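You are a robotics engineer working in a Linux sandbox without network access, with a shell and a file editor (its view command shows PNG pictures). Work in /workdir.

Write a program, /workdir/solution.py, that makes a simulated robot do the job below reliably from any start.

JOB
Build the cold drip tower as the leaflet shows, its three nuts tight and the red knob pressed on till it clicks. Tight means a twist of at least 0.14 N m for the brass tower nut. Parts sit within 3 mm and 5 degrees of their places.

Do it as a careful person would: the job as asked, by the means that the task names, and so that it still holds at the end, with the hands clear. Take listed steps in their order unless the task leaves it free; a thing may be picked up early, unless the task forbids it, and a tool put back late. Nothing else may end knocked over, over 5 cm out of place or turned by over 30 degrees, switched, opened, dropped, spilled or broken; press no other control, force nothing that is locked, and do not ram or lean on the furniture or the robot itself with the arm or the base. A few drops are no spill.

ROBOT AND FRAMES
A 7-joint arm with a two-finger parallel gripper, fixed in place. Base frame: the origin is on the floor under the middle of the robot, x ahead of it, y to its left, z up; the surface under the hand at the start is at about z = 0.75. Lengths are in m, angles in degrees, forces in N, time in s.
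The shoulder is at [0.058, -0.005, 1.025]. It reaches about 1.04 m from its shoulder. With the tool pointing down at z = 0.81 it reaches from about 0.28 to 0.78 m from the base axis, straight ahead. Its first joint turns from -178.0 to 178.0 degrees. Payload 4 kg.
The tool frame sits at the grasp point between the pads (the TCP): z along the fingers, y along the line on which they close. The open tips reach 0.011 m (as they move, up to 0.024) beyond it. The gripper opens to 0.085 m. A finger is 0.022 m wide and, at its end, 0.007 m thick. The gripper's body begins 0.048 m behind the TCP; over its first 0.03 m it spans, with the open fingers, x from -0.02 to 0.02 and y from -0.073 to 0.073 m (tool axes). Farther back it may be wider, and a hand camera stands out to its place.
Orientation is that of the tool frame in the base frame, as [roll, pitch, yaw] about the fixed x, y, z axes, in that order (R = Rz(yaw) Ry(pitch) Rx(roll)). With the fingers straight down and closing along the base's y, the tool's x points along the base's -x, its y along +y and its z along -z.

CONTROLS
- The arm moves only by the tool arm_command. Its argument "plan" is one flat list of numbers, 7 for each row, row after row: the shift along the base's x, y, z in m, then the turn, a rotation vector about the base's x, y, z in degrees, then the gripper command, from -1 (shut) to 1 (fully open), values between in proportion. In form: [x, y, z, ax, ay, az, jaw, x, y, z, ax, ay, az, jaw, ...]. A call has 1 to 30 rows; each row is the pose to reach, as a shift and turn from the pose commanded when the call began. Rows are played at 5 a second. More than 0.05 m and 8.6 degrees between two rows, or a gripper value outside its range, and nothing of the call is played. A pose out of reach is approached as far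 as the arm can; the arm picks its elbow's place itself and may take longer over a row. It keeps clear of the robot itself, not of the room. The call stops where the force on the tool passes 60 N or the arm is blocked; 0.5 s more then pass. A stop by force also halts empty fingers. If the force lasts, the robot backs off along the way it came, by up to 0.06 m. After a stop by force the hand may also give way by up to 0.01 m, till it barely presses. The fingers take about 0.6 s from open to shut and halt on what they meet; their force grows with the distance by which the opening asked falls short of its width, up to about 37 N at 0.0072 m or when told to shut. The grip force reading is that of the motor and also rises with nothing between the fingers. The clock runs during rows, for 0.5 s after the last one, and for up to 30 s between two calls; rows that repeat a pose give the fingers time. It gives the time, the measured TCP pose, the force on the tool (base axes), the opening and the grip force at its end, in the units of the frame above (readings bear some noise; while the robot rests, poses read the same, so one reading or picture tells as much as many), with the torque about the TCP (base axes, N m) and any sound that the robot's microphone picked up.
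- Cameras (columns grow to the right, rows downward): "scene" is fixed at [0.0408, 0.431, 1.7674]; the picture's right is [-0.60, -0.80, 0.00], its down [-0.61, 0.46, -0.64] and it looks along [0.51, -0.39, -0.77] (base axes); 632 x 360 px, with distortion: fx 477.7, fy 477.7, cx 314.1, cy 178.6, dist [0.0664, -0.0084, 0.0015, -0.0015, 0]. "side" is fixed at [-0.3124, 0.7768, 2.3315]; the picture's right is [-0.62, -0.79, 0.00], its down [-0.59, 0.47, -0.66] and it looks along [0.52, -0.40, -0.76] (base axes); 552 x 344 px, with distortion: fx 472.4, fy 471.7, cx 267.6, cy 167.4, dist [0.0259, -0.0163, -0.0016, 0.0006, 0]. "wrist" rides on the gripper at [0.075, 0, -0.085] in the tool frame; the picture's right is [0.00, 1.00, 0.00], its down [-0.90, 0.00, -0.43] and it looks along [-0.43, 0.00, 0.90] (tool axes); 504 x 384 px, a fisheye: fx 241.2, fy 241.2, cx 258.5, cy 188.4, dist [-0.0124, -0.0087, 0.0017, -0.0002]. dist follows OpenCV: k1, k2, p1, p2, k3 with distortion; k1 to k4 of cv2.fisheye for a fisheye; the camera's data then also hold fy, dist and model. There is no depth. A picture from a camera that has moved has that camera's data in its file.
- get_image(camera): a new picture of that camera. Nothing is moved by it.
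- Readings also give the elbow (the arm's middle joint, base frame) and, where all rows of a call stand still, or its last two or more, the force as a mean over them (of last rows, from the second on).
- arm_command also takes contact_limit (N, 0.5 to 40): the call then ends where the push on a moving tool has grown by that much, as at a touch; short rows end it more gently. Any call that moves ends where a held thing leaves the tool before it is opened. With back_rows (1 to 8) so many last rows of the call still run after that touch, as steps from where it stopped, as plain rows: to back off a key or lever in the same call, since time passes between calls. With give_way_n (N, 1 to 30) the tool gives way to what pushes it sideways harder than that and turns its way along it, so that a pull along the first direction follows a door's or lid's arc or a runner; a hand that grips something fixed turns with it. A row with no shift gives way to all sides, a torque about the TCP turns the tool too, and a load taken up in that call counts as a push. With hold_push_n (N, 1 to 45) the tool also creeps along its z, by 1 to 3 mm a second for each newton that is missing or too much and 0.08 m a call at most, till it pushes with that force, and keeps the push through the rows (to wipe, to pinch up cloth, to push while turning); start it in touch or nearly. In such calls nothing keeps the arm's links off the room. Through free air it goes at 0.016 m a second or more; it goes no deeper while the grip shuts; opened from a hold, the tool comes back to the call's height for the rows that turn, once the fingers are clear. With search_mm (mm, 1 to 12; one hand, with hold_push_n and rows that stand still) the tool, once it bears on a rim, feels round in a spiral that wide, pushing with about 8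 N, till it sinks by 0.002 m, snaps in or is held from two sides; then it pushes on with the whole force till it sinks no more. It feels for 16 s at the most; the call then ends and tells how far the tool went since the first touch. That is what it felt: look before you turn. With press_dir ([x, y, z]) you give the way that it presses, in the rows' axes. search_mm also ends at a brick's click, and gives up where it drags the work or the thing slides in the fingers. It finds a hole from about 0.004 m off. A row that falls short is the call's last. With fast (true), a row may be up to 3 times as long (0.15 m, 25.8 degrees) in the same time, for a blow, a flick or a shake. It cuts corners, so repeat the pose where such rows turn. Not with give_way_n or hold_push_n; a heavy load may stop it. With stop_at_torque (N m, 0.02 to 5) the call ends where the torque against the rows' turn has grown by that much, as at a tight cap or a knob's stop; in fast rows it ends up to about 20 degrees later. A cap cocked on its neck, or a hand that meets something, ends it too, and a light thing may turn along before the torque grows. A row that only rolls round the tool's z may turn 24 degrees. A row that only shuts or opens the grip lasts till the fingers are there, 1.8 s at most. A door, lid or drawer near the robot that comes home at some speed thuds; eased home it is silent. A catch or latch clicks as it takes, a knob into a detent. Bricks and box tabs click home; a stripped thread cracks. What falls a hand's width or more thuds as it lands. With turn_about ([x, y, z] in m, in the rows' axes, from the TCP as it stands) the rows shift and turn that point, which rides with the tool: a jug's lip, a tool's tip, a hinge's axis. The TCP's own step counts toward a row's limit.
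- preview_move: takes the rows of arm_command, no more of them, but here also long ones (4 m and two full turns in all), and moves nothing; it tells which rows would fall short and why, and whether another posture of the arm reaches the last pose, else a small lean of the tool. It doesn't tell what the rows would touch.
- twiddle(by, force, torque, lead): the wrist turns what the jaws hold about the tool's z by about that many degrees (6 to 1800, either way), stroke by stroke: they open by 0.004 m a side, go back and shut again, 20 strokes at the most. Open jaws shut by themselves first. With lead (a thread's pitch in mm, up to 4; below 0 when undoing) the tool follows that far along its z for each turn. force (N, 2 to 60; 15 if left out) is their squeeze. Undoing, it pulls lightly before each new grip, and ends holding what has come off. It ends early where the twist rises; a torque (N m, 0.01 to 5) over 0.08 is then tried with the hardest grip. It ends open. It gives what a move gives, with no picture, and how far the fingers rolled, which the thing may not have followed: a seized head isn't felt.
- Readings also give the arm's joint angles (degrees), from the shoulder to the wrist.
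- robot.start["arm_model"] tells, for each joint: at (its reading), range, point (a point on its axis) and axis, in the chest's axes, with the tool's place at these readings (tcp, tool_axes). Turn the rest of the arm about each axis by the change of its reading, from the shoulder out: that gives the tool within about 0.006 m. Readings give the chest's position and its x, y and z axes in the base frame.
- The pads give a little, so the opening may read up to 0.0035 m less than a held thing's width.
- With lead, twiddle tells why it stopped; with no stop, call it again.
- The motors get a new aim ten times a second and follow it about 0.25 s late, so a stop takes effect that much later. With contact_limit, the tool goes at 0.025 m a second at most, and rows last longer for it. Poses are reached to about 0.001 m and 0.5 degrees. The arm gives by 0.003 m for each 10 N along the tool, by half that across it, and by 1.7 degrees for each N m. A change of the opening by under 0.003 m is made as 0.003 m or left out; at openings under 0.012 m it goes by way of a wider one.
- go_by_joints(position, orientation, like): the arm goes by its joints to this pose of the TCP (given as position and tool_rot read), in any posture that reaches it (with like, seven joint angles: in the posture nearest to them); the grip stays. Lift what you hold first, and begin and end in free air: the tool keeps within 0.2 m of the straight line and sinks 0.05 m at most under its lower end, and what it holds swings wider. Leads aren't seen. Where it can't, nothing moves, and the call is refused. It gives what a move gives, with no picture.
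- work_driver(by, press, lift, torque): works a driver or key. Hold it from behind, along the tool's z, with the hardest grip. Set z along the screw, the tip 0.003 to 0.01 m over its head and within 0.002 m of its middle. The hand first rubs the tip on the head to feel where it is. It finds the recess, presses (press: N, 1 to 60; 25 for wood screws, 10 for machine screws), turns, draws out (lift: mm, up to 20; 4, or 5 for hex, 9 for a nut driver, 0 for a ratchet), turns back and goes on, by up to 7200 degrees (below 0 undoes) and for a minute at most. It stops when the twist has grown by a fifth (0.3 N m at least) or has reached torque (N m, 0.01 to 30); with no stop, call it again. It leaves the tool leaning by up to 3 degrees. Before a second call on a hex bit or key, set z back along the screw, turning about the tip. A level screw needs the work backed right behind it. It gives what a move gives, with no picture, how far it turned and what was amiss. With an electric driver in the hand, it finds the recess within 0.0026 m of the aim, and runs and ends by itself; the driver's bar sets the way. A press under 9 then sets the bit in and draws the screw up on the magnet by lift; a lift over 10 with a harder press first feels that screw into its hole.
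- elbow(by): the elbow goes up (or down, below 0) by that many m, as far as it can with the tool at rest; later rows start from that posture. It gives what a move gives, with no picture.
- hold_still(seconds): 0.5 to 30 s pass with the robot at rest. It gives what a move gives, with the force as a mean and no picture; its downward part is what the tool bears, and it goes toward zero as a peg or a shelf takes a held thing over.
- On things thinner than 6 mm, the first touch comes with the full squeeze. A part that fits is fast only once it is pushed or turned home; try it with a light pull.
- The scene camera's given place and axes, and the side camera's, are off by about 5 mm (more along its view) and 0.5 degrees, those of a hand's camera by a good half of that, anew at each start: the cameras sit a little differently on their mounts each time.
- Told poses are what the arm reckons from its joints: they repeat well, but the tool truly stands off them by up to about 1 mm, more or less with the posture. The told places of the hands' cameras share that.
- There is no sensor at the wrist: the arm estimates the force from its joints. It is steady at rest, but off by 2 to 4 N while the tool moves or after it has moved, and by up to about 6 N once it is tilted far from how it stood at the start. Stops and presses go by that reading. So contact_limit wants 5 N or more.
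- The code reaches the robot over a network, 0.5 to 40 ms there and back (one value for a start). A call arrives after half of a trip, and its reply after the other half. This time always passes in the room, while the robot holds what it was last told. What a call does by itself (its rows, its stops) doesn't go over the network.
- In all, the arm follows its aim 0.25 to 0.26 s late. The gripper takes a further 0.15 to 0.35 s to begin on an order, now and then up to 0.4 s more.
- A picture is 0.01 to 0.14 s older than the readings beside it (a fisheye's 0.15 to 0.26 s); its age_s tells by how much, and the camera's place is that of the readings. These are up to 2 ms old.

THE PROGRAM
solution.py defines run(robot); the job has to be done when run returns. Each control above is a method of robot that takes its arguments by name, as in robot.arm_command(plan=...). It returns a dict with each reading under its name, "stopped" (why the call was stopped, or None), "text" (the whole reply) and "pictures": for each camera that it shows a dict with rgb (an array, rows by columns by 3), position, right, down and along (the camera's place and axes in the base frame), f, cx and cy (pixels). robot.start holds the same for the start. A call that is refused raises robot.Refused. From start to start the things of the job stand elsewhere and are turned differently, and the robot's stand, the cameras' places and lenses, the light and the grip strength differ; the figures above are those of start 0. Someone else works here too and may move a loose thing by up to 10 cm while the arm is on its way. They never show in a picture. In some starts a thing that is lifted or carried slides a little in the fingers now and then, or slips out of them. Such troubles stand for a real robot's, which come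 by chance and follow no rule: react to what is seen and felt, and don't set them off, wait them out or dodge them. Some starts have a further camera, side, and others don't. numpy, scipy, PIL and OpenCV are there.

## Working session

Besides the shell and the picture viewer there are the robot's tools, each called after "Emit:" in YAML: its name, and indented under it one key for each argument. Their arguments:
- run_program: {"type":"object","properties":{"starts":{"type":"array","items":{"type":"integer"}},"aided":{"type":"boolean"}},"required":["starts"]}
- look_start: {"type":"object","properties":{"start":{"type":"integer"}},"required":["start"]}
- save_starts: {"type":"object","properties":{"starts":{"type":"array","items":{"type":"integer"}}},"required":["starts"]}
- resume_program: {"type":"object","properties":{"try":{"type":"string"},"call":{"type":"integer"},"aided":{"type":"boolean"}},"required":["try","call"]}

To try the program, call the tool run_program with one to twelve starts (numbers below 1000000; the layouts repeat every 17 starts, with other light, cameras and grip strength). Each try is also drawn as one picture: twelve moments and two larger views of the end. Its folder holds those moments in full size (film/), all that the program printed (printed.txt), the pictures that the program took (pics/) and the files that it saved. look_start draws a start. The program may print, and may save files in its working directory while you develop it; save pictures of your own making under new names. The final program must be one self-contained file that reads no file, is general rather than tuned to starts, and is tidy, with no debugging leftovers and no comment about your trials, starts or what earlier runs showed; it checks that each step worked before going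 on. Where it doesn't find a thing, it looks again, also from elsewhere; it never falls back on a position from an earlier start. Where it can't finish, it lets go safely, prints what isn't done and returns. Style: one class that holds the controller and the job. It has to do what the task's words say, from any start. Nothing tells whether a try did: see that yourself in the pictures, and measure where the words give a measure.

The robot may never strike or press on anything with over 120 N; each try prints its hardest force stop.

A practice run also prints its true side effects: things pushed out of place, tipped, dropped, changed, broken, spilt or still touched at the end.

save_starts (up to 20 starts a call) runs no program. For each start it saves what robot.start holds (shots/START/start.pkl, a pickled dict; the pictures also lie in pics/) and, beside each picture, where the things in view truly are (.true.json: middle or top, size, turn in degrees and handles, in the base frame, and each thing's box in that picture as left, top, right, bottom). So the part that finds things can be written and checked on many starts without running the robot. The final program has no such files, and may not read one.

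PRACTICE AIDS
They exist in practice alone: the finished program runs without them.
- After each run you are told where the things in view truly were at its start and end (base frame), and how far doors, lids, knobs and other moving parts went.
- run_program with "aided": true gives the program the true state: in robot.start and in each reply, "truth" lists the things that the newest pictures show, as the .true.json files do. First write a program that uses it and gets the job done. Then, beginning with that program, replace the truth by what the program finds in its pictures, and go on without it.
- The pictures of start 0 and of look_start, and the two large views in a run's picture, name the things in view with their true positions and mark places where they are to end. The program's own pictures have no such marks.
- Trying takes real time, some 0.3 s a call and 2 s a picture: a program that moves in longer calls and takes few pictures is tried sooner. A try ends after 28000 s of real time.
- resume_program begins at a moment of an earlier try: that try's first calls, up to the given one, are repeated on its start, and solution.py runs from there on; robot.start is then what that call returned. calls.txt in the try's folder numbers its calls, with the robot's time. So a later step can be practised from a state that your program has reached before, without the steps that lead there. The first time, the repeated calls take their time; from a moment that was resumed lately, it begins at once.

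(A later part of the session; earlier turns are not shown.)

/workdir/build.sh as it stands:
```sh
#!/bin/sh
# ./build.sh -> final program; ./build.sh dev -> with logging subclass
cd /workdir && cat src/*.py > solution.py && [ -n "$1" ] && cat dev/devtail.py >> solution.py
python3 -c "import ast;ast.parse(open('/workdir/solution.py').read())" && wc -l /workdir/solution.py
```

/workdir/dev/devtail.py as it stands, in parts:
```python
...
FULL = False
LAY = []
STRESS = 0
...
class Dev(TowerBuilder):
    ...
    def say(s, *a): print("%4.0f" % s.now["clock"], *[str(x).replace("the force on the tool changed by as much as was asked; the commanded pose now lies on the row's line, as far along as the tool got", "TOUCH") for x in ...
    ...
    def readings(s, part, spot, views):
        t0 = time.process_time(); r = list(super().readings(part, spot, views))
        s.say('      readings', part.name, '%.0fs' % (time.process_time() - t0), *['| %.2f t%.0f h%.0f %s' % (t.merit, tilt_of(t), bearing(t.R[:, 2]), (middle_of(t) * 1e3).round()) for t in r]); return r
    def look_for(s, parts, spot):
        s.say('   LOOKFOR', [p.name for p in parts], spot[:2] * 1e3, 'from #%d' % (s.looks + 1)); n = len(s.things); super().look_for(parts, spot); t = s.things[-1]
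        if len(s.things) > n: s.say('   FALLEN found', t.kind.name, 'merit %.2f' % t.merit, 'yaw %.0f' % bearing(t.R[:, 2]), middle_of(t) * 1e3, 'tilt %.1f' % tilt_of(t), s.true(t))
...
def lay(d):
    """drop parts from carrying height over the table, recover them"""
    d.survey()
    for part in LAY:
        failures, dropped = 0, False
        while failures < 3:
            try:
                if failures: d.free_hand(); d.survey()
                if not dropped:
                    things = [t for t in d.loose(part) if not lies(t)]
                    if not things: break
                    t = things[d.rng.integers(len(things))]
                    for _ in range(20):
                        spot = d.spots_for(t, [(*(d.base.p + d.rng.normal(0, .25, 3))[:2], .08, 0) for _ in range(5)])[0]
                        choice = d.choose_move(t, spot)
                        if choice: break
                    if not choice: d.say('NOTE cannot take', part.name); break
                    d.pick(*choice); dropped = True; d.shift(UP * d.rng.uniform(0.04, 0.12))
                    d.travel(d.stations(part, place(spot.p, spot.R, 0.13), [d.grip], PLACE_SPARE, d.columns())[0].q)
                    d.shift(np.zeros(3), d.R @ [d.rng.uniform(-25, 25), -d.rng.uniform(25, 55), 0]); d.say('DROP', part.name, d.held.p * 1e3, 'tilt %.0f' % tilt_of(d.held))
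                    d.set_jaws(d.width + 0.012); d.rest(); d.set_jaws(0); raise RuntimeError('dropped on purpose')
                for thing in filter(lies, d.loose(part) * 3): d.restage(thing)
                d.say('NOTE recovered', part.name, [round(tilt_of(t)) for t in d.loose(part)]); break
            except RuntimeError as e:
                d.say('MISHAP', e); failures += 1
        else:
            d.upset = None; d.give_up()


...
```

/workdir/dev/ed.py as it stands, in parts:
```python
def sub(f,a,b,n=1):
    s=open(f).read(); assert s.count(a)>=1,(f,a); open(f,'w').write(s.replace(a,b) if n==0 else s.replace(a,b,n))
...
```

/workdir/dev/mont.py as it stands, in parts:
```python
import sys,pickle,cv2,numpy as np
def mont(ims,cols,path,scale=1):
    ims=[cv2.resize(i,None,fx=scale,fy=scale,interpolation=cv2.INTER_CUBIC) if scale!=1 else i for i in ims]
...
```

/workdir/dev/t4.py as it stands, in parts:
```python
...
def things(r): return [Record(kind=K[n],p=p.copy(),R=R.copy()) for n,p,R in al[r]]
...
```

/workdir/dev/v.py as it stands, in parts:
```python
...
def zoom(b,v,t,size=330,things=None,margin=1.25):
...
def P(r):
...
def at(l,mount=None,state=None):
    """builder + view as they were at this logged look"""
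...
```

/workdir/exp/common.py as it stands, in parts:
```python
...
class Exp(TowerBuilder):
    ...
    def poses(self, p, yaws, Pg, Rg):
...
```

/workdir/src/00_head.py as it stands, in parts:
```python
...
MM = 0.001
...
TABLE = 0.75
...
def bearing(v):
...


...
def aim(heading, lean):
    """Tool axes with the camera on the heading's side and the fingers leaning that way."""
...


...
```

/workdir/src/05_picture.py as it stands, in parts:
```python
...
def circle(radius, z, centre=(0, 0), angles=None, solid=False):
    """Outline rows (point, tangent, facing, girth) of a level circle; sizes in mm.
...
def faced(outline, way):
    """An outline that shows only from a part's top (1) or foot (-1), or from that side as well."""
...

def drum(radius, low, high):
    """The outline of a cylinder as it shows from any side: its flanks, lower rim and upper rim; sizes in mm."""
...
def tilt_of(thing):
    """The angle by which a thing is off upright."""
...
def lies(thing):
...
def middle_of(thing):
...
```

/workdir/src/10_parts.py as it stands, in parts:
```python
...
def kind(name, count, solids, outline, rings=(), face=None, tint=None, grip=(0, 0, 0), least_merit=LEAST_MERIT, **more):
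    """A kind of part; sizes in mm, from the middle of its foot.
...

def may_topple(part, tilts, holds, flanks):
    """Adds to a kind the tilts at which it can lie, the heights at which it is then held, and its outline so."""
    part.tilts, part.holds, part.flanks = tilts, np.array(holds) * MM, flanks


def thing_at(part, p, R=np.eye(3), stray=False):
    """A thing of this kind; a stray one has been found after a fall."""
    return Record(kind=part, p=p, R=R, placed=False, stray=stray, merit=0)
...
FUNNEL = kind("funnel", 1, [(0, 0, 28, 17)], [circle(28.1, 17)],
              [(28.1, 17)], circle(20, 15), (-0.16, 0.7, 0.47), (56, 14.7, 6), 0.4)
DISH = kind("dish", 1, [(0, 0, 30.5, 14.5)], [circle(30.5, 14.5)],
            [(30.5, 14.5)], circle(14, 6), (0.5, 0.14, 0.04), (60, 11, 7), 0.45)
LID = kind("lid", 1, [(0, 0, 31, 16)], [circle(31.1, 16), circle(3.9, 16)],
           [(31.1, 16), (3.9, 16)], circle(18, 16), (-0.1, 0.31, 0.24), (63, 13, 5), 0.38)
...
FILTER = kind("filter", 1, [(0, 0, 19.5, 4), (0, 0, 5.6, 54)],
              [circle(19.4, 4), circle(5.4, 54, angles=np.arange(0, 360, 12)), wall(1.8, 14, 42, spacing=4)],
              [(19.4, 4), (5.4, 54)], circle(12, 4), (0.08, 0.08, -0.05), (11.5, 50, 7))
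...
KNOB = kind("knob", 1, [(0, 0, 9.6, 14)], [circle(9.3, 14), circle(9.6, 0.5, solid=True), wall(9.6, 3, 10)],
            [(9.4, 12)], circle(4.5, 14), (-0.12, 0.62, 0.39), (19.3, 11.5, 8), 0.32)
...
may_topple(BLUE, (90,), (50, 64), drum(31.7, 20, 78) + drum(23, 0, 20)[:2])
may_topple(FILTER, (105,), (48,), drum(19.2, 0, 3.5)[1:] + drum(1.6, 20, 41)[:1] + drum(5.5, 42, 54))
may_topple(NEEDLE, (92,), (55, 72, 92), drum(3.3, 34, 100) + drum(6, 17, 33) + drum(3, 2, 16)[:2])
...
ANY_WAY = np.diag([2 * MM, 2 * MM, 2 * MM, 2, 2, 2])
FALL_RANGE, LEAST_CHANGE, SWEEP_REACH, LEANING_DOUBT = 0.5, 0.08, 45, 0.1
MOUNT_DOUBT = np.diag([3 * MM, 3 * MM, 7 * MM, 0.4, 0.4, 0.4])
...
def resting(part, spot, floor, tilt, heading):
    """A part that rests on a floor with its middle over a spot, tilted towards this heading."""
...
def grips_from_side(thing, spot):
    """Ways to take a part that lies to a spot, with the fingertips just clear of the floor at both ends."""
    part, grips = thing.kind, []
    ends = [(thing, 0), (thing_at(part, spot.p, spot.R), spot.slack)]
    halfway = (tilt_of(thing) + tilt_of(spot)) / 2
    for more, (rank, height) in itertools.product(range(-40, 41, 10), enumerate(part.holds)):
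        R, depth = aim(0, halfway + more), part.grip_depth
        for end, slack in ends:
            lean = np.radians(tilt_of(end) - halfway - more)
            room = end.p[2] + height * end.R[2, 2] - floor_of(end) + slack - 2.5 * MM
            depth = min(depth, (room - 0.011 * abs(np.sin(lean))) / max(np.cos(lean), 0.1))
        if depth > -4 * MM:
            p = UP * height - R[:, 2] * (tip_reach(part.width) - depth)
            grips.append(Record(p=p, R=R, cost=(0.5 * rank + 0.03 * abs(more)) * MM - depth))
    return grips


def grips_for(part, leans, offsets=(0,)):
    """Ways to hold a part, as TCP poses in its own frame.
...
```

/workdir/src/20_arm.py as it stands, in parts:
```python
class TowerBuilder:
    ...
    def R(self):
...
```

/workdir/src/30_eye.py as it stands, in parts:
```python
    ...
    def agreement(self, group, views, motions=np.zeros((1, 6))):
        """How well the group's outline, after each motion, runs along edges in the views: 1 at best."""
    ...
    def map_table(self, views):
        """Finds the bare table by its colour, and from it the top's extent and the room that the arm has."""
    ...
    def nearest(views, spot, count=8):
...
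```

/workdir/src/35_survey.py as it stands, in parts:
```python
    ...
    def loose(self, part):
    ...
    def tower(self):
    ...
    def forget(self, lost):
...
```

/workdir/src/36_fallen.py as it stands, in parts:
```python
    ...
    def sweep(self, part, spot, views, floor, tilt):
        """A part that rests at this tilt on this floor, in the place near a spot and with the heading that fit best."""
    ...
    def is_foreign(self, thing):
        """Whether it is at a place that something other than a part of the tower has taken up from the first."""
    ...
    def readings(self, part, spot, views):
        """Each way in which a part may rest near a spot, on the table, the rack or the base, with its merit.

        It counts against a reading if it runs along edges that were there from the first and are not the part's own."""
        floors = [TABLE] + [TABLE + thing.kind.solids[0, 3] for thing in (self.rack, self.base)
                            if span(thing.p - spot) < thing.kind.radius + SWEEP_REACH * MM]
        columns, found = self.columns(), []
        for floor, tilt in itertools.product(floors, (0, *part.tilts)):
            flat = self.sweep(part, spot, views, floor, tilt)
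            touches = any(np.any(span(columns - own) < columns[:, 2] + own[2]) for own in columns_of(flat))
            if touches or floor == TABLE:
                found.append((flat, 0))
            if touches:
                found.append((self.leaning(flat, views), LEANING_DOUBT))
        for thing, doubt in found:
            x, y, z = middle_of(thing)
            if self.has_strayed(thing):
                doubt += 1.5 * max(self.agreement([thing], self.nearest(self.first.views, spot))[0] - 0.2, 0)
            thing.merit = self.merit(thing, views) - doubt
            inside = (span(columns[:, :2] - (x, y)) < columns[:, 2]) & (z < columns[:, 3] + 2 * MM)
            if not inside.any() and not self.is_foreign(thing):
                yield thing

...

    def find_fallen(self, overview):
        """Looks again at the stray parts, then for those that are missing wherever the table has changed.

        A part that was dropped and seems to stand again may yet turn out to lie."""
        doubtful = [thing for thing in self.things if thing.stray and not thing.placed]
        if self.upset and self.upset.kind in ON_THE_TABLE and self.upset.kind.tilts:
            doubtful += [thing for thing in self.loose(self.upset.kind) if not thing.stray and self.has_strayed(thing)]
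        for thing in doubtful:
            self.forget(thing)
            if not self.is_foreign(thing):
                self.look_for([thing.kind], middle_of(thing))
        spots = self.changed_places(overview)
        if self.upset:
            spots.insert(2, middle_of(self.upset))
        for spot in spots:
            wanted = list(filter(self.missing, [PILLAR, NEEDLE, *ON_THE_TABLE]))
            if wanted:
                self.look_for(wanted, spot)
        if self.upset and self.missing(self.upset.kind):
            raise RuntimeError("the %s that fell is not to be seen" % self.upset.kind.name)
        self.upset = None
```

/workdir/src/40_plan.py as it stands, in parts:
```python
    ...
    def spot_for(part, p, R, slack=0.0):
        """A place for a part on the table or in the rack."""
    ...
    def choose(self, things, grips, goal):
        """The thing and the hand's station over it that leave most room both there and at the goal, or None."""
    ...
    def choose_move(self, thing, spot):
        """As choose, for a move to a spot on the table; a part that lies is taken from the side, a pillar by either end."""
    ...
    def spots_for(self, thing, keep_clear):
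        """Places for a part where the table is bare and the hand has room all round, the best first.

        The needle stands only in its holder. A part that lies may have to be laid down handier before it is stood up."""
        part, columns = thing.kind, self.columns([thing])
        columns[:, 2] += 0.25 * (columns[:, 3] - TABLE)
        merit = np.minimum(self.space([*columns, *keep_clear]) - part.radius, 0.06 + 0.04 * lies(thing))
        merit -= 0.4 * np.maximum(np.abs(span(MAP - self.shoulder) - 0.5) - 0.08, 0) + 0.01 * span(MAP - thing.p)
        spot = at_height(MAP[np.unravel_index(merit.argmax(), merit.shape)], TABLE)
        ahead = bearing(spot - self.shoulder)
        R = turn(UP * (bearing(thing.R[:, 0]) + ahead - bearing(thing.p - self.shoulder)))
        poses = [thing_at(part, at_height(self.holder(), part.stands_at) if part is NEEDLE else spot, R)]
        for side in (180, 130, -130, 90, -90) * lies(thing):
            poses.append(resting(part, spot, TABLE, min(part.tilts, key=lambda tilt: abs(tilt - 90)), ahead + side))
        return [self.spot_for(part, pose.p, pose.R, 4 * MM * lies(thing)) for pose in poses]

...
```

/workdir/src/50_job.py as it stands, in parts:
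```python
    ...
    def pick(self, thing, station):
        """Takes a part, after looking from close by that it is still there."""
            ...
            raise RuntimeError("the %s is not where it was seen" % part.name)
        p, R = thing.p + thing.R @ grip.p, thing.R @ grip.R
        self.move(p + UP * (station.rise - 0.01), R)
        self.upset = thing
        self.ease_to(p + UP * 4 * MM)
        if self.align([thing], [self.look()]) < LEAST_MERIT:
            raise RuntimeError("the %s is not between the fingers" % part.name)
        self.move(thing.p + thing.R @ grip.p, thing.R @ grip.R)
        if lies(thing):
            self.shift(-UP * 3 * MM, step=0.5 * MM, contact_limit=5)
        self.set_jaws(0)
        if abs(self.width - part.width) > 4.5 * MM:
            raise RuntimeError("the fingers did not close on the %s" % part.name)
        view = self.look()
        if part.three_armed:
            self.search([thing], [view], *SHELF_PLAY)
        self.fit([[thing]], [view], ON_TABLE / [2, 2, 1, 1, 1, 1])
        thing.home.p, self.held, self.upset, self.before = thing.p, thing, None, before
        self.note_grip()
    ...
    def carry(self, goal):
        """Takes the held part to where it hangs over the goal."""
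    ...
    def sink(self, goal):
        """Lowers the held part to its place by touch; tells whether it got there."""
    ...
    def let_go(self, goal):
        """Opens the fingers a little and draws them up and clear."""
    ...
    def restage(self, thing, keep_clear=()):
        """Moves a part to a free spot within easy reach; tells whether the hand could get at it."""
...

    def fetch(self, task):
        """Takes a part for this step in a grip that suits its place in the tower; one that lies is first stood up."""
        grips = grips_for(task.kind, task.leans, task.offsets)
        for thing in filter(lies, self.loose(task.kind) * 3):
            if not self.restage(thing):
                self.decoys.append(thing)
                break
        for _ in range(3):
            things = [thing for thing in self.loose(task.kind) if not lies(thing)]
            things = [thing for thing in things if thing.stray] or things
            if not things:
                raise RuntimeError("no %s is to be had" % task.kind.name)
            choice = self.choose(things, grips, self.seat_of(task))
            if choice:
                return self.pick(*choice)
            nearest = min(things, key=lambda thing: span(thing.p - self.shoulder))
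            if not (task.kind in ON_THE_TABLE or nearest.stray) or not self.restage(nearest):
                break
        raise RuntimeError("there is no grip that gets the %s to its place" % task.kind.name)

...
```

```bash
cd /workdir && cat dev/ed.py && rm -rf old/src_034 && cp -r src old/src_034 && python3 - <<'E'
exec(open('dev/ed.py').read())
import re
def rep(f,a,b):
    s=open(f).read(); assert s.count(a)==1,(f,a,s.count(a)); open(f,'w').write(s.replace(a,b))
rep('src/10_parts.py','''def may_topple(part, tilts, holds, flanks):
    """Adds to a kind the tilts at which it can lie, the heights at which it is then held, and its outline so."""
    part.tilts, part.holds, part.flanks = tilts, np.array(holds) * MM, flanks
''','''def may_topple(part, tilts, holds, flanks):
    """Adds to a kind the tilts at which it can lie, the heights at which it is then held, and its outline so.

    One that cannot be stood up at once is first laid on its side; a flat one is set on its edge, and tips upright."""
    part.tilts, part.holds, part.flanks = tilts, np.array(holds) * MM, flanks
    part.halfway = min((*tilts, 65), key=lambda tilt: abs(tilt - 90))
''')
rep('src/10_parts.py','''may_topple(FILTER,''','''may_topple(FUNNEL, (180,), (0, 2, 4), drum(28, 7, 17) + drum(22.3, 0, 7)[1:2] + [circle(3.4, 0)])
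may_topple(DISH, (180,), (-2, 0, 2), drum(30.3, 3, 14.5) + drum(24.5, 0, 3)[1:2])
may_topple(LID, (180,), (-1, 1, 3), drum(31.1, 6, 16) + drum(28.3, 0, 6)[1:2] + [circle(3.9, 0)])
may_topple(FILTER,''')
rep('src/10_parts.py','R, depth = aim(0, halfway + more), part.grip_depth','R, depth = aim(0, halfway + more), 12 * MM')
rep('src/10_parts.py','FALL_RANGE, LEAST_CHANGE, SWEEP_REACH, LEANING_DOUBT = 0.5, 0.08, 45, 0.1','FALL_RANGE, LEAST_CHANGE, SWEEP_REACH = 0.5, 0.08, 45\nLEANING_DOUBT, UPTURNED_ALLOWANCE = 0.1, 0.1')
rep('src/40_plan.py','min(part.tilts, key=lambda tilt: abs(tilt - 90))','part.halfway')
rep('src/36_fallen.py','found.append((flat, 0))','found.append((flat, -UPTURNED_ALLOWANCE * (tilt == 180)))')
rep('src/36_fallen.py','''    def find_fallen(self, overview):''','''    def look_again(self, thing):
        self.forget(thing)
        if not self.is_foreign(thing):
            self.look_for([thing.kind], middle_of(thing))

    def find_fallen(self, overview):''')
rep('src/36_fallen.py','''            self.forget(thing)
            if not self.is_foreign(thing):
                self.look_for([thing.kind], middle_of(thing))
        spots''','''            self.look_again(thing)
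        spots''')
rep('src/50_job.py','''    def fetch(self, task):
        """Takes a part for this step in a grip that suits its place in the tower; one that lies is first stood up."""
        grips = grips_for(task.kind, task.leans, task.offsets)
        for thing in filter(lies, self.loose(task.kind) * 3):
            if not self.restage(thing):
                self.decoys.append(thing)
                break
''','''    def stand_up(self, part):
        """Stands up the parts of this kind that lie, and looks that they have not ended on their heads."""
        for _ in range(5):
            thing = next(filter(lies, self.loose(part)), None)
            if not thing:
                break
            if not self.restage(thing):
                self.decoys.append(thing)
                break
            if 180 in part.tilts:
                self.look_again(thing)

    def fetch(self, task):
        """Takes a part for this step in a grip that suits its place in the tower."""
        self.stand_up(task.kind)
        grips = grips_for(task.kind, task.leans, task.offsets)
''')
# dev: flip test
rep('dev/devtail.py',"""                    for _ in range(20):
                        spot = d.spots_for(""","""                    if FLIP:
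                        for _ in range(40):
                            s0 = d.spots_for(t, [(*(d.base.p + d.rng.normal(0, .25, 3))[:2], .08, 0) for _ in range(5)])[0]
                            r = resting(part, s0.p, TABLE, 115, d.rng.uniform(0, 360)); spot = d.spot_for(part, r.p, r.R, 4 * MM)
                            part.holds, keep = np.array([part.height + k * MM for k in (-3, -1, 1)]), part.holds
                            choice = d.choose([t], grips_from_side(t, spot), spot); part.holds = keep
                            if choice: break
                        if not choice: d.say('NOTE cannot take', part.name); break
                        d.pick(*choice); dropped = True; d.carry(spot); d.sink(spot); d.say('DROP', part.name, d.held.p * 1e3, 'tilt %.0f' % tilt_of(d.held))
                        th = d.let_go(spot); d.forget(th); d.upset = th; raise RuntimeError('dropped on purpose')
                    for _ in range(20):
                        spot = d.spots_for(""")
rep('dev/devtail.py',"for thing in filter(lies, d.loose(part) * 3): d.restage(thing)","d.stand_up(part)")
rep('dev/devtail.py',"LAY = []","LAY = [FUNNEL, DISH, LID, KNOB]; FLIP = True")
rep('dev/devtail.py',"while failures < 3:","while failures < 4:")
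E
./build.sh dev
```

```text
def sub(f,a,b,n=1):
    s=open(f).read(); assert s.count(a)>=1,(f,a); open(f,'w').write(s.replace(a,b) if n==0 else s.replace(a,b,n))
def between(f,a,b,new):
    s=open(f).read(); i=s.index(a); j=s.index(b,i) if b else len(s); open(f,'w').write(s[:i]+new+s[j:])
1845 /workdir/solution.py
```

```bash
cd /workdir && cat > dev/t59.py <<'E'
exec(open('/workdir/dev/v.py').read())
lg=P('034_start9'); b,v=at(lg[41]); views=[at(lg[n],lg[41]['mount'])[1] for n in range(27,41)]
b.map_table(views); b.now=dict(b.now)
b.first=Record(views=[at(lg[n],lg[41]['mount'])[1] for n in range(1,15)],bare=b.top.copy(),things=[])
t=[t for t in b.things if t.kind is FUNNEL][0]; b.forget(t)
for ns in ((41,),(56,),(71,)):
    vs=[at(lg[n])[1] for n in ns]+b.nearest(views,t.p,2)
    r=list(b.readings(FUNNEL,t.p,vs)); print([(round(x.merit,2),round(tilt_of(x)),middle_of(x)*1e3) for x in r])
x=r[-1]; b.things.append(x)
cv2.imwrite('/workdir/tmp/a.png',np.hstack([zoom(b,v,x,300,margin=1.9) for v in vs])[...,::-1])
for k in (FUNNEL,DISH,LID):
  for spot in ((.638,-.359),(.42,-.2),(.3,-.5),(.75,-.4),(.35,0)):
    b.things[-1]=x=resting(k,np.r_[spot,0],TABLE,180,0); t0=time.time()
    for s in b.spots_for(x,()):
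        c=b.choose_move(x,s)
        if c: break
    print(k.name,spot,'none' if not c else ('tilt %.0f'%tilt_of(s),s.p,'lean %.0f'%np.degrees(np.arctan2(c[1].R[2,0],-c[1].R[2,2])),'gap %.1f'%(c[1].gap*1e3),c[1].grip.p*1e3,c[1].grip.cost*1e3),'%.0fs'%(time.time()-t0))
E
python3 dev/t59.py
```

```text
[(np.float64(0.64), 0, array([ 637.54, -356.09,  758.5 ])), (np.float64(0.87), 180, array([ 638.91, -357.91,  758.5 ]))]
[(np.float64(0.63), 0, array([ 637.36, -356.36,  758.5 ])), (np.float64(0.88), 180, array([ 638.7, -358. ,  758.5]))]
[(np.float64(0.62), 0, array([ 637.6 , -356.37,  758.5 ])), (np.float64(0.88), 180, array([ 638.99, -358.54,  758.5 ]))]
funnel (0.638, -0.359) ('tilt 65', array([0.42, 0.39, 0.77]), 'lean -48', 'gap 11.1', array([-7.97,  0.  , -7.31]), np.float64(-9.158321365610822)) 1s
funnel (0.42, -0.2) ('tilt 65', array([0.38, 0.39, 0.77]), 'lean -48', 'gap 12.0', array([-10.16,   0.  ,  -7.31]), np.float64(-5.697946899766297)) 1s
funnel (0.3, -0.5) ('tilt 65', array([0.38, 0.39, 0.77]), 'lean -48', 'gap 12.0', array([-10.16,   0.  ,  -7.31]), np.float64(-5.697946899766297)) 1s
funnel (0.75, -0.4) none 2s
funnel (0.35, 0) ('tilt 65', array([0.38, 0.39, 0.77]), 'lean -48', 'gap 11.9', array([-10.16,   0.  ,  -7.31]), np.float64(-5.697946899766297)) 1s
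dish (0.638, -0.359) ('tilt 65', array([0.42, 0.39, 0.78]), 'lean -48', 'gap 9.8', array([-7.83, -0.  , -9.18]), np.float64(-8.41822774914961)) 1s
dish (0.42, -0.2) ('tilt 65', array([0.39, 0.39, 0.78]), 'lean -48', 'gap 12.0', array([-7.83, -0.  , -9.18]), np.float64(-8.41822774914961)) 2s
dish (0.3, -0.5) ('tilt 65', array([0.38, 0.39, 0.78]), 'lean -48', 'gap 12.0', array([-7.83, -0.  , -9.18]), np.float64(-8.41822774914961)) 1s
dish (0.75, -0.4) none 2s
dish (0.35, 0) ('tilt 65', array([0.38, 0.39, 0.78]), 'lean -48', 'gap 12.0', array([-7.83, -0.  , -9.18]), np.float64(-8.41822774914961)) 1s
lid (0.638, -0.359) ('tilt 65', array([0.42, 0.39, 0.78]), 'lean -48', 'gap 8.3', array([-6.73, -0.  , -7.16]), np.float64(-9.158321365610822)) 1s
lid (0.42, -0.2) ('tilt 65', array([0.39, 0.39, 0.78]), 'lean -48', 'gap 12.0', array([-6.73, -0.  , -7.16]), np.float64(-9.158321365610822)) 1s
lid (0.3, -0.5) ('tilt 65', array([0.38, 0.39, 0.78]), 'lean -48', 'gap 12.0', array([-6.73, -0.  , -7.16]), np.float64(-9.158321365610822)) 1s
lid (0.75, -0.4) none 2s
lid (0.35, 0) ('tilt 65', array([0.38, 0.39, 0.78]), 'lean -48', 'gap 12.0', array([-6.73, -0.  , -7.16]), np.float64(-9.158321365610822)) 1s
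```

```bash
cd /workdir && python3 - <<'E'
exec(open('dev/ed.py').read())
sub('src/40_plan.py','''        for side in (180, 130, -130, 90, -90) * lies(thing):
            poses.append(resting(part, spot, TABLE, part.halfway, ahead + side))''','''        if lies(thing):
            poses += [resting(part, spot, TABLE, tilt, ahead + side)
                      for tilt in sorted({part.halfway, max(part.tilts)}) for side in (180, 130, -130, 90, -90)]''')
E
python3 dev/t59.py | grep 0.75; ./build.sh dev
```

```text
funnel (0.75, -0.4) none 7s
dish (0.75, -0.4) none 7s
lid (0.75, -0.4) none 6s
1846 /workdir/solution.py
```

Emit:
run_program:
  starts: [1,7,12]
  aided: true

```text
start 1: the program ran to its end; ended at 1663 s after 1150 calls; force stops 0; side effects: none; picture: runs/035_start1/film.png
truly, at the start (base frame, m): tower base middle [0.412, -0.451, 0.877], turned -137.0 degrees; wooden pillar middle [0.508, -0.149, 0.81], turned -154.0 degrees; wooden pillar middle [0.531, -0.195, 0.81], turned -154.0 degrees; wooden pillar middle [0.463, -0.17, 0.81], turned -154.0 degrees; ring shelf middle [0.648, -0.103, 0.756], turned 121.0 degrees; wooden pillar middle [0.486, -0.217, 0.81], turned -154.0 degrees; wooden pillar middle [0.418, -0.192, 0.81], turned -154.0 degrees; wooden pillar middle [0.441, -0.239, 0.81], turned -154.0 degrees; ring shelf middle [0.751, -0.413, 0.756], turned 118.0 degrees; banded carafe middle [0.591, -0.329, 0.785], turned -173.0 degrees; carafe funnel middle [0.103, -0.537, 0.758], turned 0.0 degrees; amber grounds glass middle [0.197, -0.344, 0.781], turned 110.0 degrees; steel filter middle [0.184, -0.805, 0.777], turned 146.0 degrees; spreader dish middle [0.236, -0.477, 0.757], turned -180.0 degrees;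 blue water glass middle [-0.046, -0.575, 0.789], turned -129.0 degrees; valve needle middle [0.386, -0.236, 0.812], turned -154.0 degrees
truly, at the end (base frame, m): tower base middle [0.412, -0.451, 0.877], turned -137.0 degrees; wooden pillar middle [0.508, -0.149, 0.81], turned -154.0 degrees; wooden pillar middle [0.531, -0.195, 0.81], turned -154.0 degrees; wooden pillar middle [0.463, -0.17, 0.81], turned -154.0 degrees; ring shelf middle [0.648, -0.103, 0.756], turned 121.0 degrees; wooden pillar middle [0.486, -0.217, 0.81], turned -154.0 degrees; wooden pillar middle [0.418, -0.192, 0.81], turned -154.0 degrees; wooden pillar middle [0.441, -0.239, 0.81], turned -154.0 degrees; ring shelf middle [0.751, -0.413, 0.756], turned 118.0 degrees; banded carafe middle [0.591, -0.329, 0.785], turned -173.0 degrees; carafe funnel middle [0.062, -0.472, 0.758], turned -154.0 degrees; amber grounds glass middle [0.197, -0.344, 0.781], turned 110.0 degrees; steel filter middle [0.184, -0.805, 0.777], turned 146.0 degrees; spreader dish middle [0.636, 0.076, 0.757], turned -83.0 degrees; blue water glass middle [-0.046, -0.575, 0.789], turned -129.0 degrees; valve needle middle [0.386, -0.236, 0.812], turned -154.0 degrees

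start 7: the program ran to its end; ended at 1483 s after 1105 calls; force stops 0; side effects: none; picture: runs/035_start7/film.png
truly, at the start (base frame, m): tower base middle [0.609, -0.391, 0.877], turned -42.0 degrees; wooden pillar middle [0.529, -0.09, 0.81], turned -157.0 degrees; wooden pillar middle [0.55, -0.138, 0.81], turned -157.0 degrees; wooden pillar middle [0.483, -0.11, 0.81], turned -157.0 degrees; ring shelf middle [0.607, -0.004, 0.756], turned -35.0 degrees; wooden pillar middle [0.504, -0.158, 0.81], turned -157.0 degrees; wooden pillar middle [0.437, -0.129, 0.81], turned -157.0 degrees; wooden pillar middle [0.457, -0.177, 0.81], turned -157.0 degrees; ring shelf middle [0.757, -0.223, 0.756], turned -116.0 degrees; banded carafe middle [0.343, -0.389, 0.785], turned 117.0 degrees; carafe funnel middle [0.153, -0.613, 0.758], turned -10.0 degrees; amber grounds glass middle [0.029, -0.549, 0.781], turned 117.0 degrees; steel filter middle [0.289, -0.503, 0.777], turned -89.0 degrees; spreader dish middle [0.147, -0.408, 0.757], turned -104.0 degrees; blue water glass middle [0.076, -0.723, 0.789], turned -135.0 degrees; valve needle middle [0.403, -0.172, 0.812], turned -157.0 degrees
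truly, at the end (base frame, m): tower base middle [0.609, -0.391, 0.877], turned -42.0 degrees; wooden pillar middle [0.529, -0.09, 0.81], turned -157.0 degrees; wooden pillar middle [0.55, -0.138, 0.81], turned -157.0 degrees; wooden pillar middle [0.483, -0.11, 0.81], turned -157.0 degrees; ring shelf middle [0.607, -0.004, 0.756], turned -35.0 degrees; wooden pillar middle [0.504, -0.158, 0.81], turned -157.0 degrees; wooden pillar middle [0.437, -0.129, 0.81], turned -157.0 degrees; wooden pillar middle [0.457, -0.177, 0.81], turned -157.0 degrees; ring shelf middle [0.757, -0.223, 0.756], turned -116.0 degrees; banded carafe middle [0.343, -0.389, 0.785], turned 117.0 degrees; carafe funnel middle [0.223, -0.661, 0.758], turned 51.0 degrees; amber grounds glass middle [0.029, -0.549, 0.781], turned 117.0 degrees; steel filter middle [0.289, -0.503, 0.777], turned -89.0 degrees; spreader dish middle [0.137, -0.42, 0.757], turned -62.0 degrees; blue water glass middle [0.076, -0.723, 0.789], turned -135.0 degrees; valve needle middle [0.403, -0.172, 0.812], turned -157.0 degrees

start 12: the program ran to its end; ended at 913 s after 693 calls; force stops 0; side effects: none; picture: runs/035_start12/film.png
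truly, at the start (base frame, m): tower base middle [0.647, -0.388, 0.877], turned 50.0 degrees; wooden pillar middle [0.608, -0.171, 0.81], turned -138.0 degrees; wooden pillar middle [0.643, -0.21, 0.81], turned -138.0 degrees; wooden pillar middle [0.571, -0.205, 0.81], turned -138.0 degrees; ring shelf middle [0.476, -0.034, 0.756], turned 45.0 degrees; wooden pillar middle [0.605, -0.243, 0.81], turned -138.0 degrees; wooden pillar middle [0.533, -0.238, 0.81], turned -138.0 degrees; wooden pillar middle [0.568, -0.277, 0.81], turned -138.0 degrees; ring shelf middle [0.776, -0.108, 0.756], turned -14.0 degrees; banded carafe middle [0.357, -0.505, 0.785], turned 86.0 degrees; carafe funnel middle [0.342, -0.3, 0.758], turned 44.0 degrees; amber grounds glass middle [0.118, -0.357, 0.781], turned 130.0 degrees; steel filter middle [0.288, -0.574, 0.777], turned -110.0 degrees; spreader dish middle [0.128, -0.549, 0.757], turned -50.0 degrees; blue water glass middle [0.209, -0.764, 0.789], turned -91.0 degrees; valve needle middle [0.515, -0.289, 0.812], turned -138.0 degrees
truly, at the end (base frame, m): tower base middle [0.647, -0.388, 0.877], turned 50.0 degrees; wooden pillar middle [0.608, -0.171, 0.81], turned -138.0 degrees; wooden pillar middle [0.643, -0.21, 0.81], turned -138.0 degrees; wooden pillar middle [0.571, -0.205, 0.81], turned -138.0 degrees; ring shelf middle [0.476, -0.034, 0.756], turned 45.0 degrees; wooden pillar middle [0.605, -0.243, 0.81], turned -138.0 degrees; wooden pillar middle [0.533, -0.238, 0.81], turned -138.0 degrees; wooden pillar middle [0.568, -0.277, 0.81], turned -138.0 degrees; ring shelf middle [0.776, -0.108, 0.756], turned -14.0 degrees; banded carafe middle [0.357, -0.505, 0.785], turned 86.0 degrees; carafe funnel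 middle [0.42, -0.438, 0.758], turned 170.0 degrees; amber grounds glass middle [0.118, -0.357, 0.781], turned 130.0 degrees; steel filter middle [0.288, -0.574, 0.777], turned -110.0 degrees; spreader dish middle [0.073, -0.555, 0.757], turned 166.0 degrees; blue water glass middle [0.209, -0.764, 0.789], turned -91.0 degrees; valve needle middle [0.515, -0.289, 0.812], turned -138.0 degrees
```

```bash
cd /workdir && python3 dev/rec.py 035_start1 035_start7 035_start12 | cut -c1-520
```

```text
== 035_start1

75 PICK funnel [102 -538 ] lean 68 
130 DROP funnel [107 -543 780] tilt 115 
197 FALLEN ('funnel', ([107, -544, 783])) #36 | LOOKFOR [funnel] [88 -519] #36 | funnel 0.54 t0 0.91 t180 | => funnel 0.91 [87 -519 758] tilt 180 | NOTE restage funnel tilt 180 
233 PICK funnel [87 -519] lean -48 | MISHAP the funnel does not stand where it was put 
336 FALLEN ('funnel', ([79, -464, 772])) #58 | LOOKFOR [funnel] [87 -463] #58 | funnel 0.82 t0 0.50 t180 | => funnel 0.82 [61 -472 758] tilt 0.0 TRUE-EST [0.4 0.6 -0.5] tilt 0 | NOTE recovered funnel [0] 
371 PICK dish [236 -477] lean 68 
412 DROP dish [204 -486 783] tilt 115 
477 FALLEN ('dish', ([205, -486, 784])) #79 | LOOKFOR [dish] [166 -495] #82 | dish 0.62 t0 0.67 t180 | => dish 0.67 [165 -496 757] tilt 180 | LOOKFOR [knob] [246 -478] #85 | knob -0.12 t0 -0.05 t90 -0.08 t180 | LOOKFOR [knob] [196 -494] #89 | knob -0.21 t0 -0.08 t90 0.07 t71 | LOOKFOR [knob] [198 -486] #92 | knob -0.17 t0 -0.08 t90 -0.07 t70 | LOOKFOR [knob] [152 -468] #95 | knob 1s | LOOKFOR [knob] [96 -458] #98 | knob -0.20 t0 -0.33 t80 | LOOKFOR [knob] [154 -524] #101 | knob -0.03 t90 0.05 t77 | NOTE restage dis
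751 PICK dish [165 -496 ] lean -48 | MISHAP the dish does not stand where it was put 
858 FALLEN ('dish', ([636, 97, 776])) #123 | LOOKFOR [dish] [635 103] #126 | dish 0.90 t0 0.65 t180 | => dish 0.90 [636 75 757] tilt 0.0 TRUE-EST [-0.3 0.8 -0.2] tilt 0 | NOTE recovered dish [0] 
920 PICK lid [83 -713] lean 68 
966 DROP lid [474 -31 785] tilt 115 
1029 FALLEN ('lid', ([474, -32, 785])) #147 | LOOKFOR [lid] [503 -12 ] #153 | lid 0.46 t0 0.65 t180 | => lid 0.65 [503 -13 758 ] tilt 180 | LOOKFOR [knob] [506 16] #156 | knob 1s | LOOKFOR [knob] [530 -30] #159 | knob -0.08 t90 | LOOKFOR [knob] [480 -28] #162 | knob 0.18 t90 | LOOKFOR [knob] [476 -26] #165 | knob 0.19 t90 0.10 t87 | LOOKFOR [knob] [96 -700] #168 | knob -0.21 t0 -0.21 t90 -0.10 t180 | LOOKFOR [knob] [58 -500] #171 | knob -0.05 t90 -0.07 t81 | NOTE restage lid tilt 180 
1305 PICK lid [503 -13] lean -48 | MISHAP the lid does not stand where it was put 
1410 FALLEN ('lid', ([511, -11, 776])) #194 | LOOKFOR [lid] [506 -5. ] #200 | lid 0.72 t0 0.40 t180 | => lid 0.72 [528 -6.5 758 ] tilt 0.0 | LOOKFOR [knob] [540 22] #203 | knob 1s | LOOKFOR [knob] [550 -28] #206 | knob -0.09 t90 | LOOKFOR [knob] [506 -5. ] #209 | knob 1s | LOOKFOR [knob] [498 -10] #212 | knob 1s | LOOKFOR [knob] [492 40] #215 | knob -0.06 t0 0.07 t90 0.03 t180 -0.15 t177 | LOOKFOR [knob] [56 -500] #218 | knob -0.03 t90 -0.11 t86 | NOTE recovered lid [0] 
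1663 END real 1231
== 035_start7

68 PICK funnel [153 -613] lean 68 
121 DROP funnel [144 -589 782] tilt 116 
173 FALLEN ('funnel', ([144, -590, 783])) #35 | LOOKFOR [funnel] [170 -575] #35 | funnel 0.40 t0 0.87 t180 | => funnel 0.87 [169 -577 758] tilt 180 TRUE-EST [-0.9 -0.4 -0.5] tilt 180 | NOTE restage funnel tilt 180 
205 PICK funnel [169 -577] lean -48 | MISHAP the funnel does not stand where it was put 
315 FALLEN ('funnel', ([236, -644, 772])) #58 | LOOKFOR [funnel] [243 -641] #58 | funnel 0.82 t0 0.46 t180 | => funnel 0.82 [223 -660 758] tilt 0.0 TRUE-EST [-0.4 -0.1 -0.5] tilt 0 | NOTE recovered funnel [0] 
350 PICK dish [147 -407] lean 68 
402 DROP dish [147 -418 785] tilt 115 
461 FALLEN ('dish', ([147, -418, 784])) #79 | LOOKFOR [dish] [140 -379] #82 | dish 0.63 t0 0.70 t180 | => dish 0.70 [139 -379 757] tilt 180 | NOTE restage dish tilt 180 
520 PICK dish [139 -379] lean -48 | MISHAP the dish does not stand where it was put 
621 FALLEN ('dish', ([124, -408, 776])) #104 | LOOKFOR [dish] [118 -404 ] #107 | dish 0.91 t0 0.64 t180 | => dish 0.91 [136 -420 757] tilt 0.0 TRUE-EST [0.1 -0. -0.2] tilt 0 | NOTE recovered dish [0] 
681 PICK lid [461 -463] lean 68 
719 DROP lid [594 118 786] tilt 116 
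787 FALLEN ('lid', ([594, 118, 785])) #128 | LOOKFOR [lid] [565 135] #134 | lid 0.48 t0 0.71 t180 | => lid 0.71 [567 135 758 ] tilt 180 | NOTE restage lid tilt 180 
870 PICK lid [567 135] lean -48 | MISHAP the lid does not stand where it was put 
991 FALLEN ('lid', ([692, 158, 776])) #156 | LOOKFOR [lid] [690 165] #162 | lid 0.84 t0 0.52 t180 | => lid 0.84 [698 153 758 ] tilt 0.0 | NOTE recovered lid [0] 
1070 PICK knob [213 -509] lean 68 
1115 DROP knob [202 -518 766] tilt 115 
1179 FALLEN ('knob', ([203, -518, 765])) #184 | LOOKFOR [knob] [203 -519] #193 | knob 0.43 t0 0.60 t90 0.45 t180 | => knob 0.60 [204 -519 759] tilt 90 | NOTE restage knob tilt 90 
1286 PICK knob [203 -512] lean -25 | NOTE restaged True tilt 0 [166 -544 750 ] | LOOKFOR [knob] [166 -544 ] #202 | knob 0.63 t0 0.44 t90 0.72 t180 | => knob 0.72 [167 -544 757 ] tilt 180 | NOTE restage knob tilt 180 
1350 PICK knob [167 -544] lean -45 | NOTE restaged True tilt 90 [161 -555 759] | LOOKFOR [knob] [166 -549] #211 | knob 0.41 t0 0.56 t90 0.42 t180 | => knob 0.56 [166 -548 759] tilt 90 | NOTE restage knob tilt 90 
1421 PICK knob [162 -554] lean -25 | NOTE restaged True tilt 0 [168 -542 750 ] | LOOKFOR [knob] [168 -542] #220 | knob 0.75 t0 0.42 t90 0.52 t180 | => knob 0.75 [168 -542 757 ] tilt 0.0 | NOTE recovered knob [0] 
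1483 END real 1207
== 035_start12

70 PICK funnel [341 -300] lean 68 
115 DROP funnel [340 -302 921] 
174 FALLEN ('funnel', ([340, -303, 921])) #35 | LOOKFOR [funnel] [420 -438] #35 | funnel 0.90 t0 0.56 t180 | => funnel 0.90 [420 -438 758] tilt 0.0 TRUE-EST [-0. 0.8 -0.5] tilt 0 | NOTE recovered funnel [0] 
210 PICK dish [129 -549] lean 68 
248 DROP dish [105 -570 783] tilt 115 
310 FALLEN ('dish', ([106, -570, 784])) #56 | LOOKFOR [dish] [83 -542] #59 | dish 0.76 t0 0.87 t180 | => dish 0.87 [82 -543 757] tilt 180 | NOTE restage dish tilt 180 
375 PICK dish [82 -543] lean -48 | MISHAP the dish does not stand where it was put 
474 FALLEN ('dish', ([58, -548, 776])) #81 | LOOKFOR [dish] [51 -547] #84 | dish 0.95 t0 0.81 t180 | => dish 0.95 [72 -555 757] tilt 0.0 TRUE-EST [0.2 0.2 -0.2] tilt 0 | NOTE recovered dish [0] 
536 PICK lid [207 -498] lean 68 
575 DROP lid [199 -501 785] tilt 115 
633 FALLEN ('lid', ([200, -502, 785])) #104 | LOOKFOR [lid] [229 -478] #110 | lid 0.50 t0 0.79 t180 | => lid 0.79 [228 -478 758 ] tilt 180 | NOTE restage lid tilt 180 
721 PICK lid [228 -478] lean -48 | MISHAP the lid does not stand where it was put 
827 FALLEN ('lid', ([285, -343, 776])) #133 | LOOKFOR [lid] [287 -336] #139 | lid 0.87 t0 0.51 t180 | => lid 0.87 [294 -352 758 ] tilt 0.0 | NOTE recovered lid [0] | NOTE cannot take knob 
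913 END real 769
```

```bash
cd /workdir && grep -E "mount" runs/035_start1/dev.txt | cut -c1-330; cat > dev/t60.py <<'E'
exec(open('/workdir/dev/v.py').read())
ims=[]
def one(r,n,after,k):
    lg=P(r); b,v=at(lg[n],state=lg[after]); t=[t for t in b.things if t.kind is k][0]; ims.append(zoom(b,v,t,260,margin=1.5))
for n in (82,83,84): one('035_start7',n,86,DISH)
for n in (134,135): one('035_start7',n,138,LID)
for n in (193,194,195): one('035_start7',n,196,KNOB)
for n in (211,212): one('035_start7',n,214,KNOB)
cv2.imwrite('/workdir/tmp/a.png',np.vstack([np.hstack(ims[:5]),np.hstack(ims[5:])])[...,::-1])
E
python3 dev/t60.py
```

```text
  75    mount [ 1.2  1.2  4.2  1.1  4.  -3. ] base 0.572 pill 0.67 pill 0.65 pill 0.62 pill 0.62 pill 0.59 pill 0.57 need 0.46 shel 0.85 shel 0.82 dish 0.89 funn 0.88 ambe 0.64 cara 0.61 lid 0.54 blue 0.39 nut 0.66 nut 0.63 nut 0.63 knob 0.48 filt 0.48
 233    mount [ 1.2  1.2  4.2  1.1  4.  -3. ] base 0.572 pill 0.66 pill 0.66 pill 0.65 pill 0.64 pill 0.61 pill 0.59 need 0.47 shel 0.86 shel 0.82 dish 0.92 ambe 0.68 cara 0.61 lid 0.48 blue 0.34 nut 0.65 nut 0.63 nut 0.60 knob 0.52 filt 0.49 funn 0.91
 371    mount [ 1.2  1.2  4.2  1.1  4.  -3. ] base 0.572 pill 0.65 pill 0.64 pill 0.59 pill 0.58 pill 0.57 pill 0.56 need 0.43 shel 0.85 shel 0.81 dish 0.91 ambe 0.65 cara 0.59 lid 0.50 blue 0.34 nut 0.71 nut 0.60 nut 0.57 knob 0.44 filt 0.44 funn 0.82
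 751    mount [ 1.2  1.2  4.2  1.1  4.  -3. ] base 0.572 pill 0.65 pill 0.64 pill 0.63 pill 0.63 pill 0.61 pill 0.59 need 0.41 shel 0.86 shel 0.81 cara 0.63 ambe 0.60 lid 0.51 blue 0.37 nut 0.61 nut 0.60 nut 0.60 filt 0.44 funn 0.87 dish 0.67
 920    mount [ 1.2  1.2  4.2  1.1  4.  -3. ] base 0.572 pill 0.66 pill 0.62 pill 0.60 pill 0.60 pill 0.60 pill 0.59 need 0.40 shel 0.83 shel 0.81 ambe 0.67 cara 0.61 lid 0.52 blue 0.37 nut 0.66 nut 0.62 nut 0.59 knob 0.50 filt 0.49 funn 0.87 dish 0.90
1305    mount [ 1.2  1.2  4.2  1.1  4.  -3. ] base 0.572 pill 0.65 pill 0.65 pill 0.62 pill 0.61 pill 0.58 pill 0.57 need 0.38 shel 0.85 shel 0.80 ambe 0.66 cara 0.62 blue 0.37 nut 0.68 nut 0.58 nut 0.55 filt 0.47 funn 0.88 dish 0.86 lid 0.65
1663    mount [ 1.2  1.2  4.2  1.1  4.  -3. ] base 0.572 pill 0.67 pill 0.63 pill 0.63 pill 0.62 pill 0.59 pill 0.58 need 0.43 shel 0.86 shel 0.81 ambe 0.63 cara 0.61 blue 0.35 nut 0.74 nut 0.62 nut 0.57 filt 0.44 funn 0.87 dish 0.86 lid 0.72
```

View /workdir/tmp/a.png

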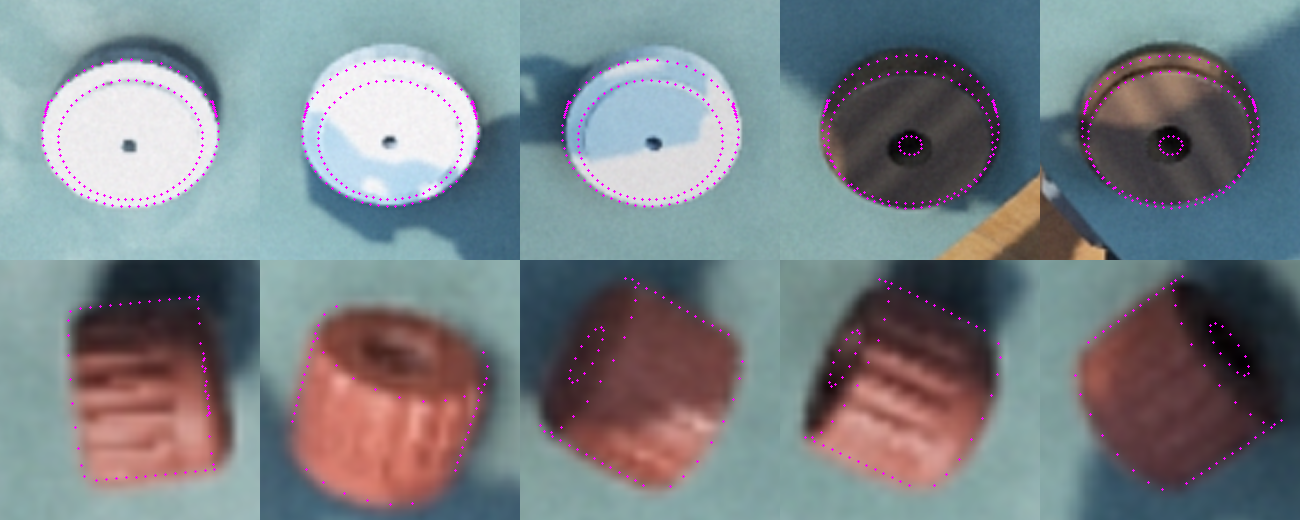

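```bash
cd /workdir && cat > dev/t61.py <<'E'
exec(open('/workdir/dev/v.py').read())
import re
def cases(kind):
    for r in ('035_start1','035_start7','035_start12','034_start4'):
        lg=P(r); txt=open('/workdir/runs/%s/dev.txt'%r).read()
        for m in re.finditer(r"LOOKFOR \['%s'\] \[([^]]*)\] from #(\d+)\n(?:.*by joints.*\n)*.*readings.*\n.*FALLEN found.*tilt (\S+)"%kind.name,txt):
            n=int(m[2]); b,_=at(lg[n]); yield r,n,b,[at(lg[k])[1] for k in range(n,n+3)],np.r_[[float(x)*1e-3 for x in m[1].split()],0],m[3]
def test(kind,variants):
    for r,n,b,vs,spot,tilt in cases(kind):
        out=[]
        for fl in variants:
            kind.flanks=fl; s=[]
            for t in (0,*kind.tilts):
                x=b.sweep(kind,spot,vs,TABLE,t); s.append('%.2f'%b.agreement([x],vs)[0]+('h%.0f'%bearing(x.R[:,2]) if t==90 else ''))
            out.append(' '.join(s))
        print(kind.name,r[4:],n,tilt,' | '.join(out))
d=drum(30.3,3,14.5)
test(DISH,[d+drum(24.5,0,3)[1:2],d+drum(24.5,0,3)[1:2]+[circle(2.6,0)],d+[circle(2.6,0)]*3+[circle(24.5,0)],d+[circle(2.6,0)]*3])
d=drum(31.1,6,16)
test(LID,[d+drum(28.3,0,6)[1:2]+[circle(r,0)] for r in (3.9,5.5,6.5)])
test(KNOB,[drum(9.6,0,14)+[faced(circle(r,0),-1)]*3 for r in (3,3.4,3.9,4.5,5.2)])
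E
python3 dev/t61.py
```

```text
dish start1 82 180.0 0.62 0.57 | 0.62 0.60 | 0.62 0.64 | 0.62 0.89
dish start1 126 0 0.90 0.55 | 0.90 0.49 | 0.90 0.41 | 0.90 0.51
dish start1 150 0 0.88 0.57 | 0.88 0.53 | 0.88 0.46 | 0.88 0.53
dish start1 197 0 0.87 0.55 | 0.87 0.51 | 0.87 0.44 | 0.87 0.50
dish start7 82 180.0 0.63 0.60 | 0.63 0.62 | 0.63 0.66 | 0.63 0.90
dish start7 107 0 0.91 0.54 | 0.91 0.49 | 0.91 0.42 | 0.91 0.49
dish start7 131 0 0.89 0.56 | 0.89 0.51 | 0.89 0.44 | 0.89 0.47
dish start7 159 0 0.90 0.55 | 0.90 0.51 | 0.90 0.44 | 0.90 0.51
dish start7 187 0 0.89 0.55 | 0.89 0.51 | 0.89 0.44 | 0.89 0.49
dish start12 59 180.0 0.75 0.77 | 0.75 0.78 | 0.75 0.80 | 0.75 0.95
dish start12 84 0 0.95 0.71 | 0.95 0.65 | 0.95 0.56 | 0.95 0.53
dish start12 107 0 0.95 0.72 | 0.95 0.66 | 0.95 0.56 | 0.95 0.56
dish start12 136 0 0.95 0.70 | 0.95 0.64 | 0.95 0.55 | 0.95 0.53
lid start1 153 180.0 0.46 0.55 | 0.46 0.59 | 0.46 0.61
lid start1 200 0.0 0.72 0.30 | 0.72 0.28 | 0.72 0.28
lid start7 134 180.0 0.48 0.61 | 0.48 0.63 | 0.48 0.64
lid start7 162 0.0 0.84 0.42 | 0.84 0.43 | 0.84 0.43
lid start7 190 0.0 0.85 0.44 | 0.85 0.47 | 0.85 0.49
lid start12 110 180.0 0.51 0.69 | 0.51 0.72 | 0.51 0.74
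lid start12 139 0.0 0.87 0.41 | 0.87 0.42 | 0.87 0.43
knob start7 193 90.0 0.44 0.61h-88 0.34 | 0.44 0.60h-88 0.35 | 0.44 0.60h-88 0.37 | 0.44 0.60h-88 0.37 | 0.44 0.61h-89 0.35
knob start7 202 180.0 0.62 0.41h-70 0.59 | 0.62 0.44h-171 0.62 | 0.62 0.46h-172 0.64 | 0.62 0.47h-173 0.61 | 0.62 0.36h-170 0.60
knob start7 211 90.0 0.41 0.53h51 0.30 | 0.41 0.56h51 0.32 | 0.41 0.60h51 0.32 | 0.41 0.62h51 0.32 | 0.41 0.62h50 0.34
knob start7 220 0.0 0.75 0.42h-72 0.41 | 0.75 0.42h-72 0.42 | 0.75 0.40h-70 0.42 | 0.75 0.40h-72 0.44 | 0.75 0.41h78 0.47
knob start4 249 90.0 0.60 0.80h152 0.46 | 0.60 0.80h152 0.50 | 0.60 0.80h152 0.50 | 0.60 0.80h152 0.44 | 0.60 0.80h152 0.38
knob start4 282 0.0 0.75 0.44h-60 0.66 | 0.75 0.43h141 0.71 | 0.75 0.44h142 0.73 | 0.75 0.45h31 0.73 | 0.75 0.46h141 0.68
knob start4 311 180.0 0.70 0.43h-62 0.69 | 0.70 0.43h141 0.71 | 0.70 0.48h-160 0.68 | 0.70 0.47h-162 0.71 | 0.70 0.48h-163 0.68
knob start4 333 90.0 0.51 0.67h-118 0.31 | 0.51 0.68h-119 0.30 | 0.51 0.70h-118 0.29 | 0.51 0.71h-117 0.29 | 0.51 0.70h-117 0.36
```

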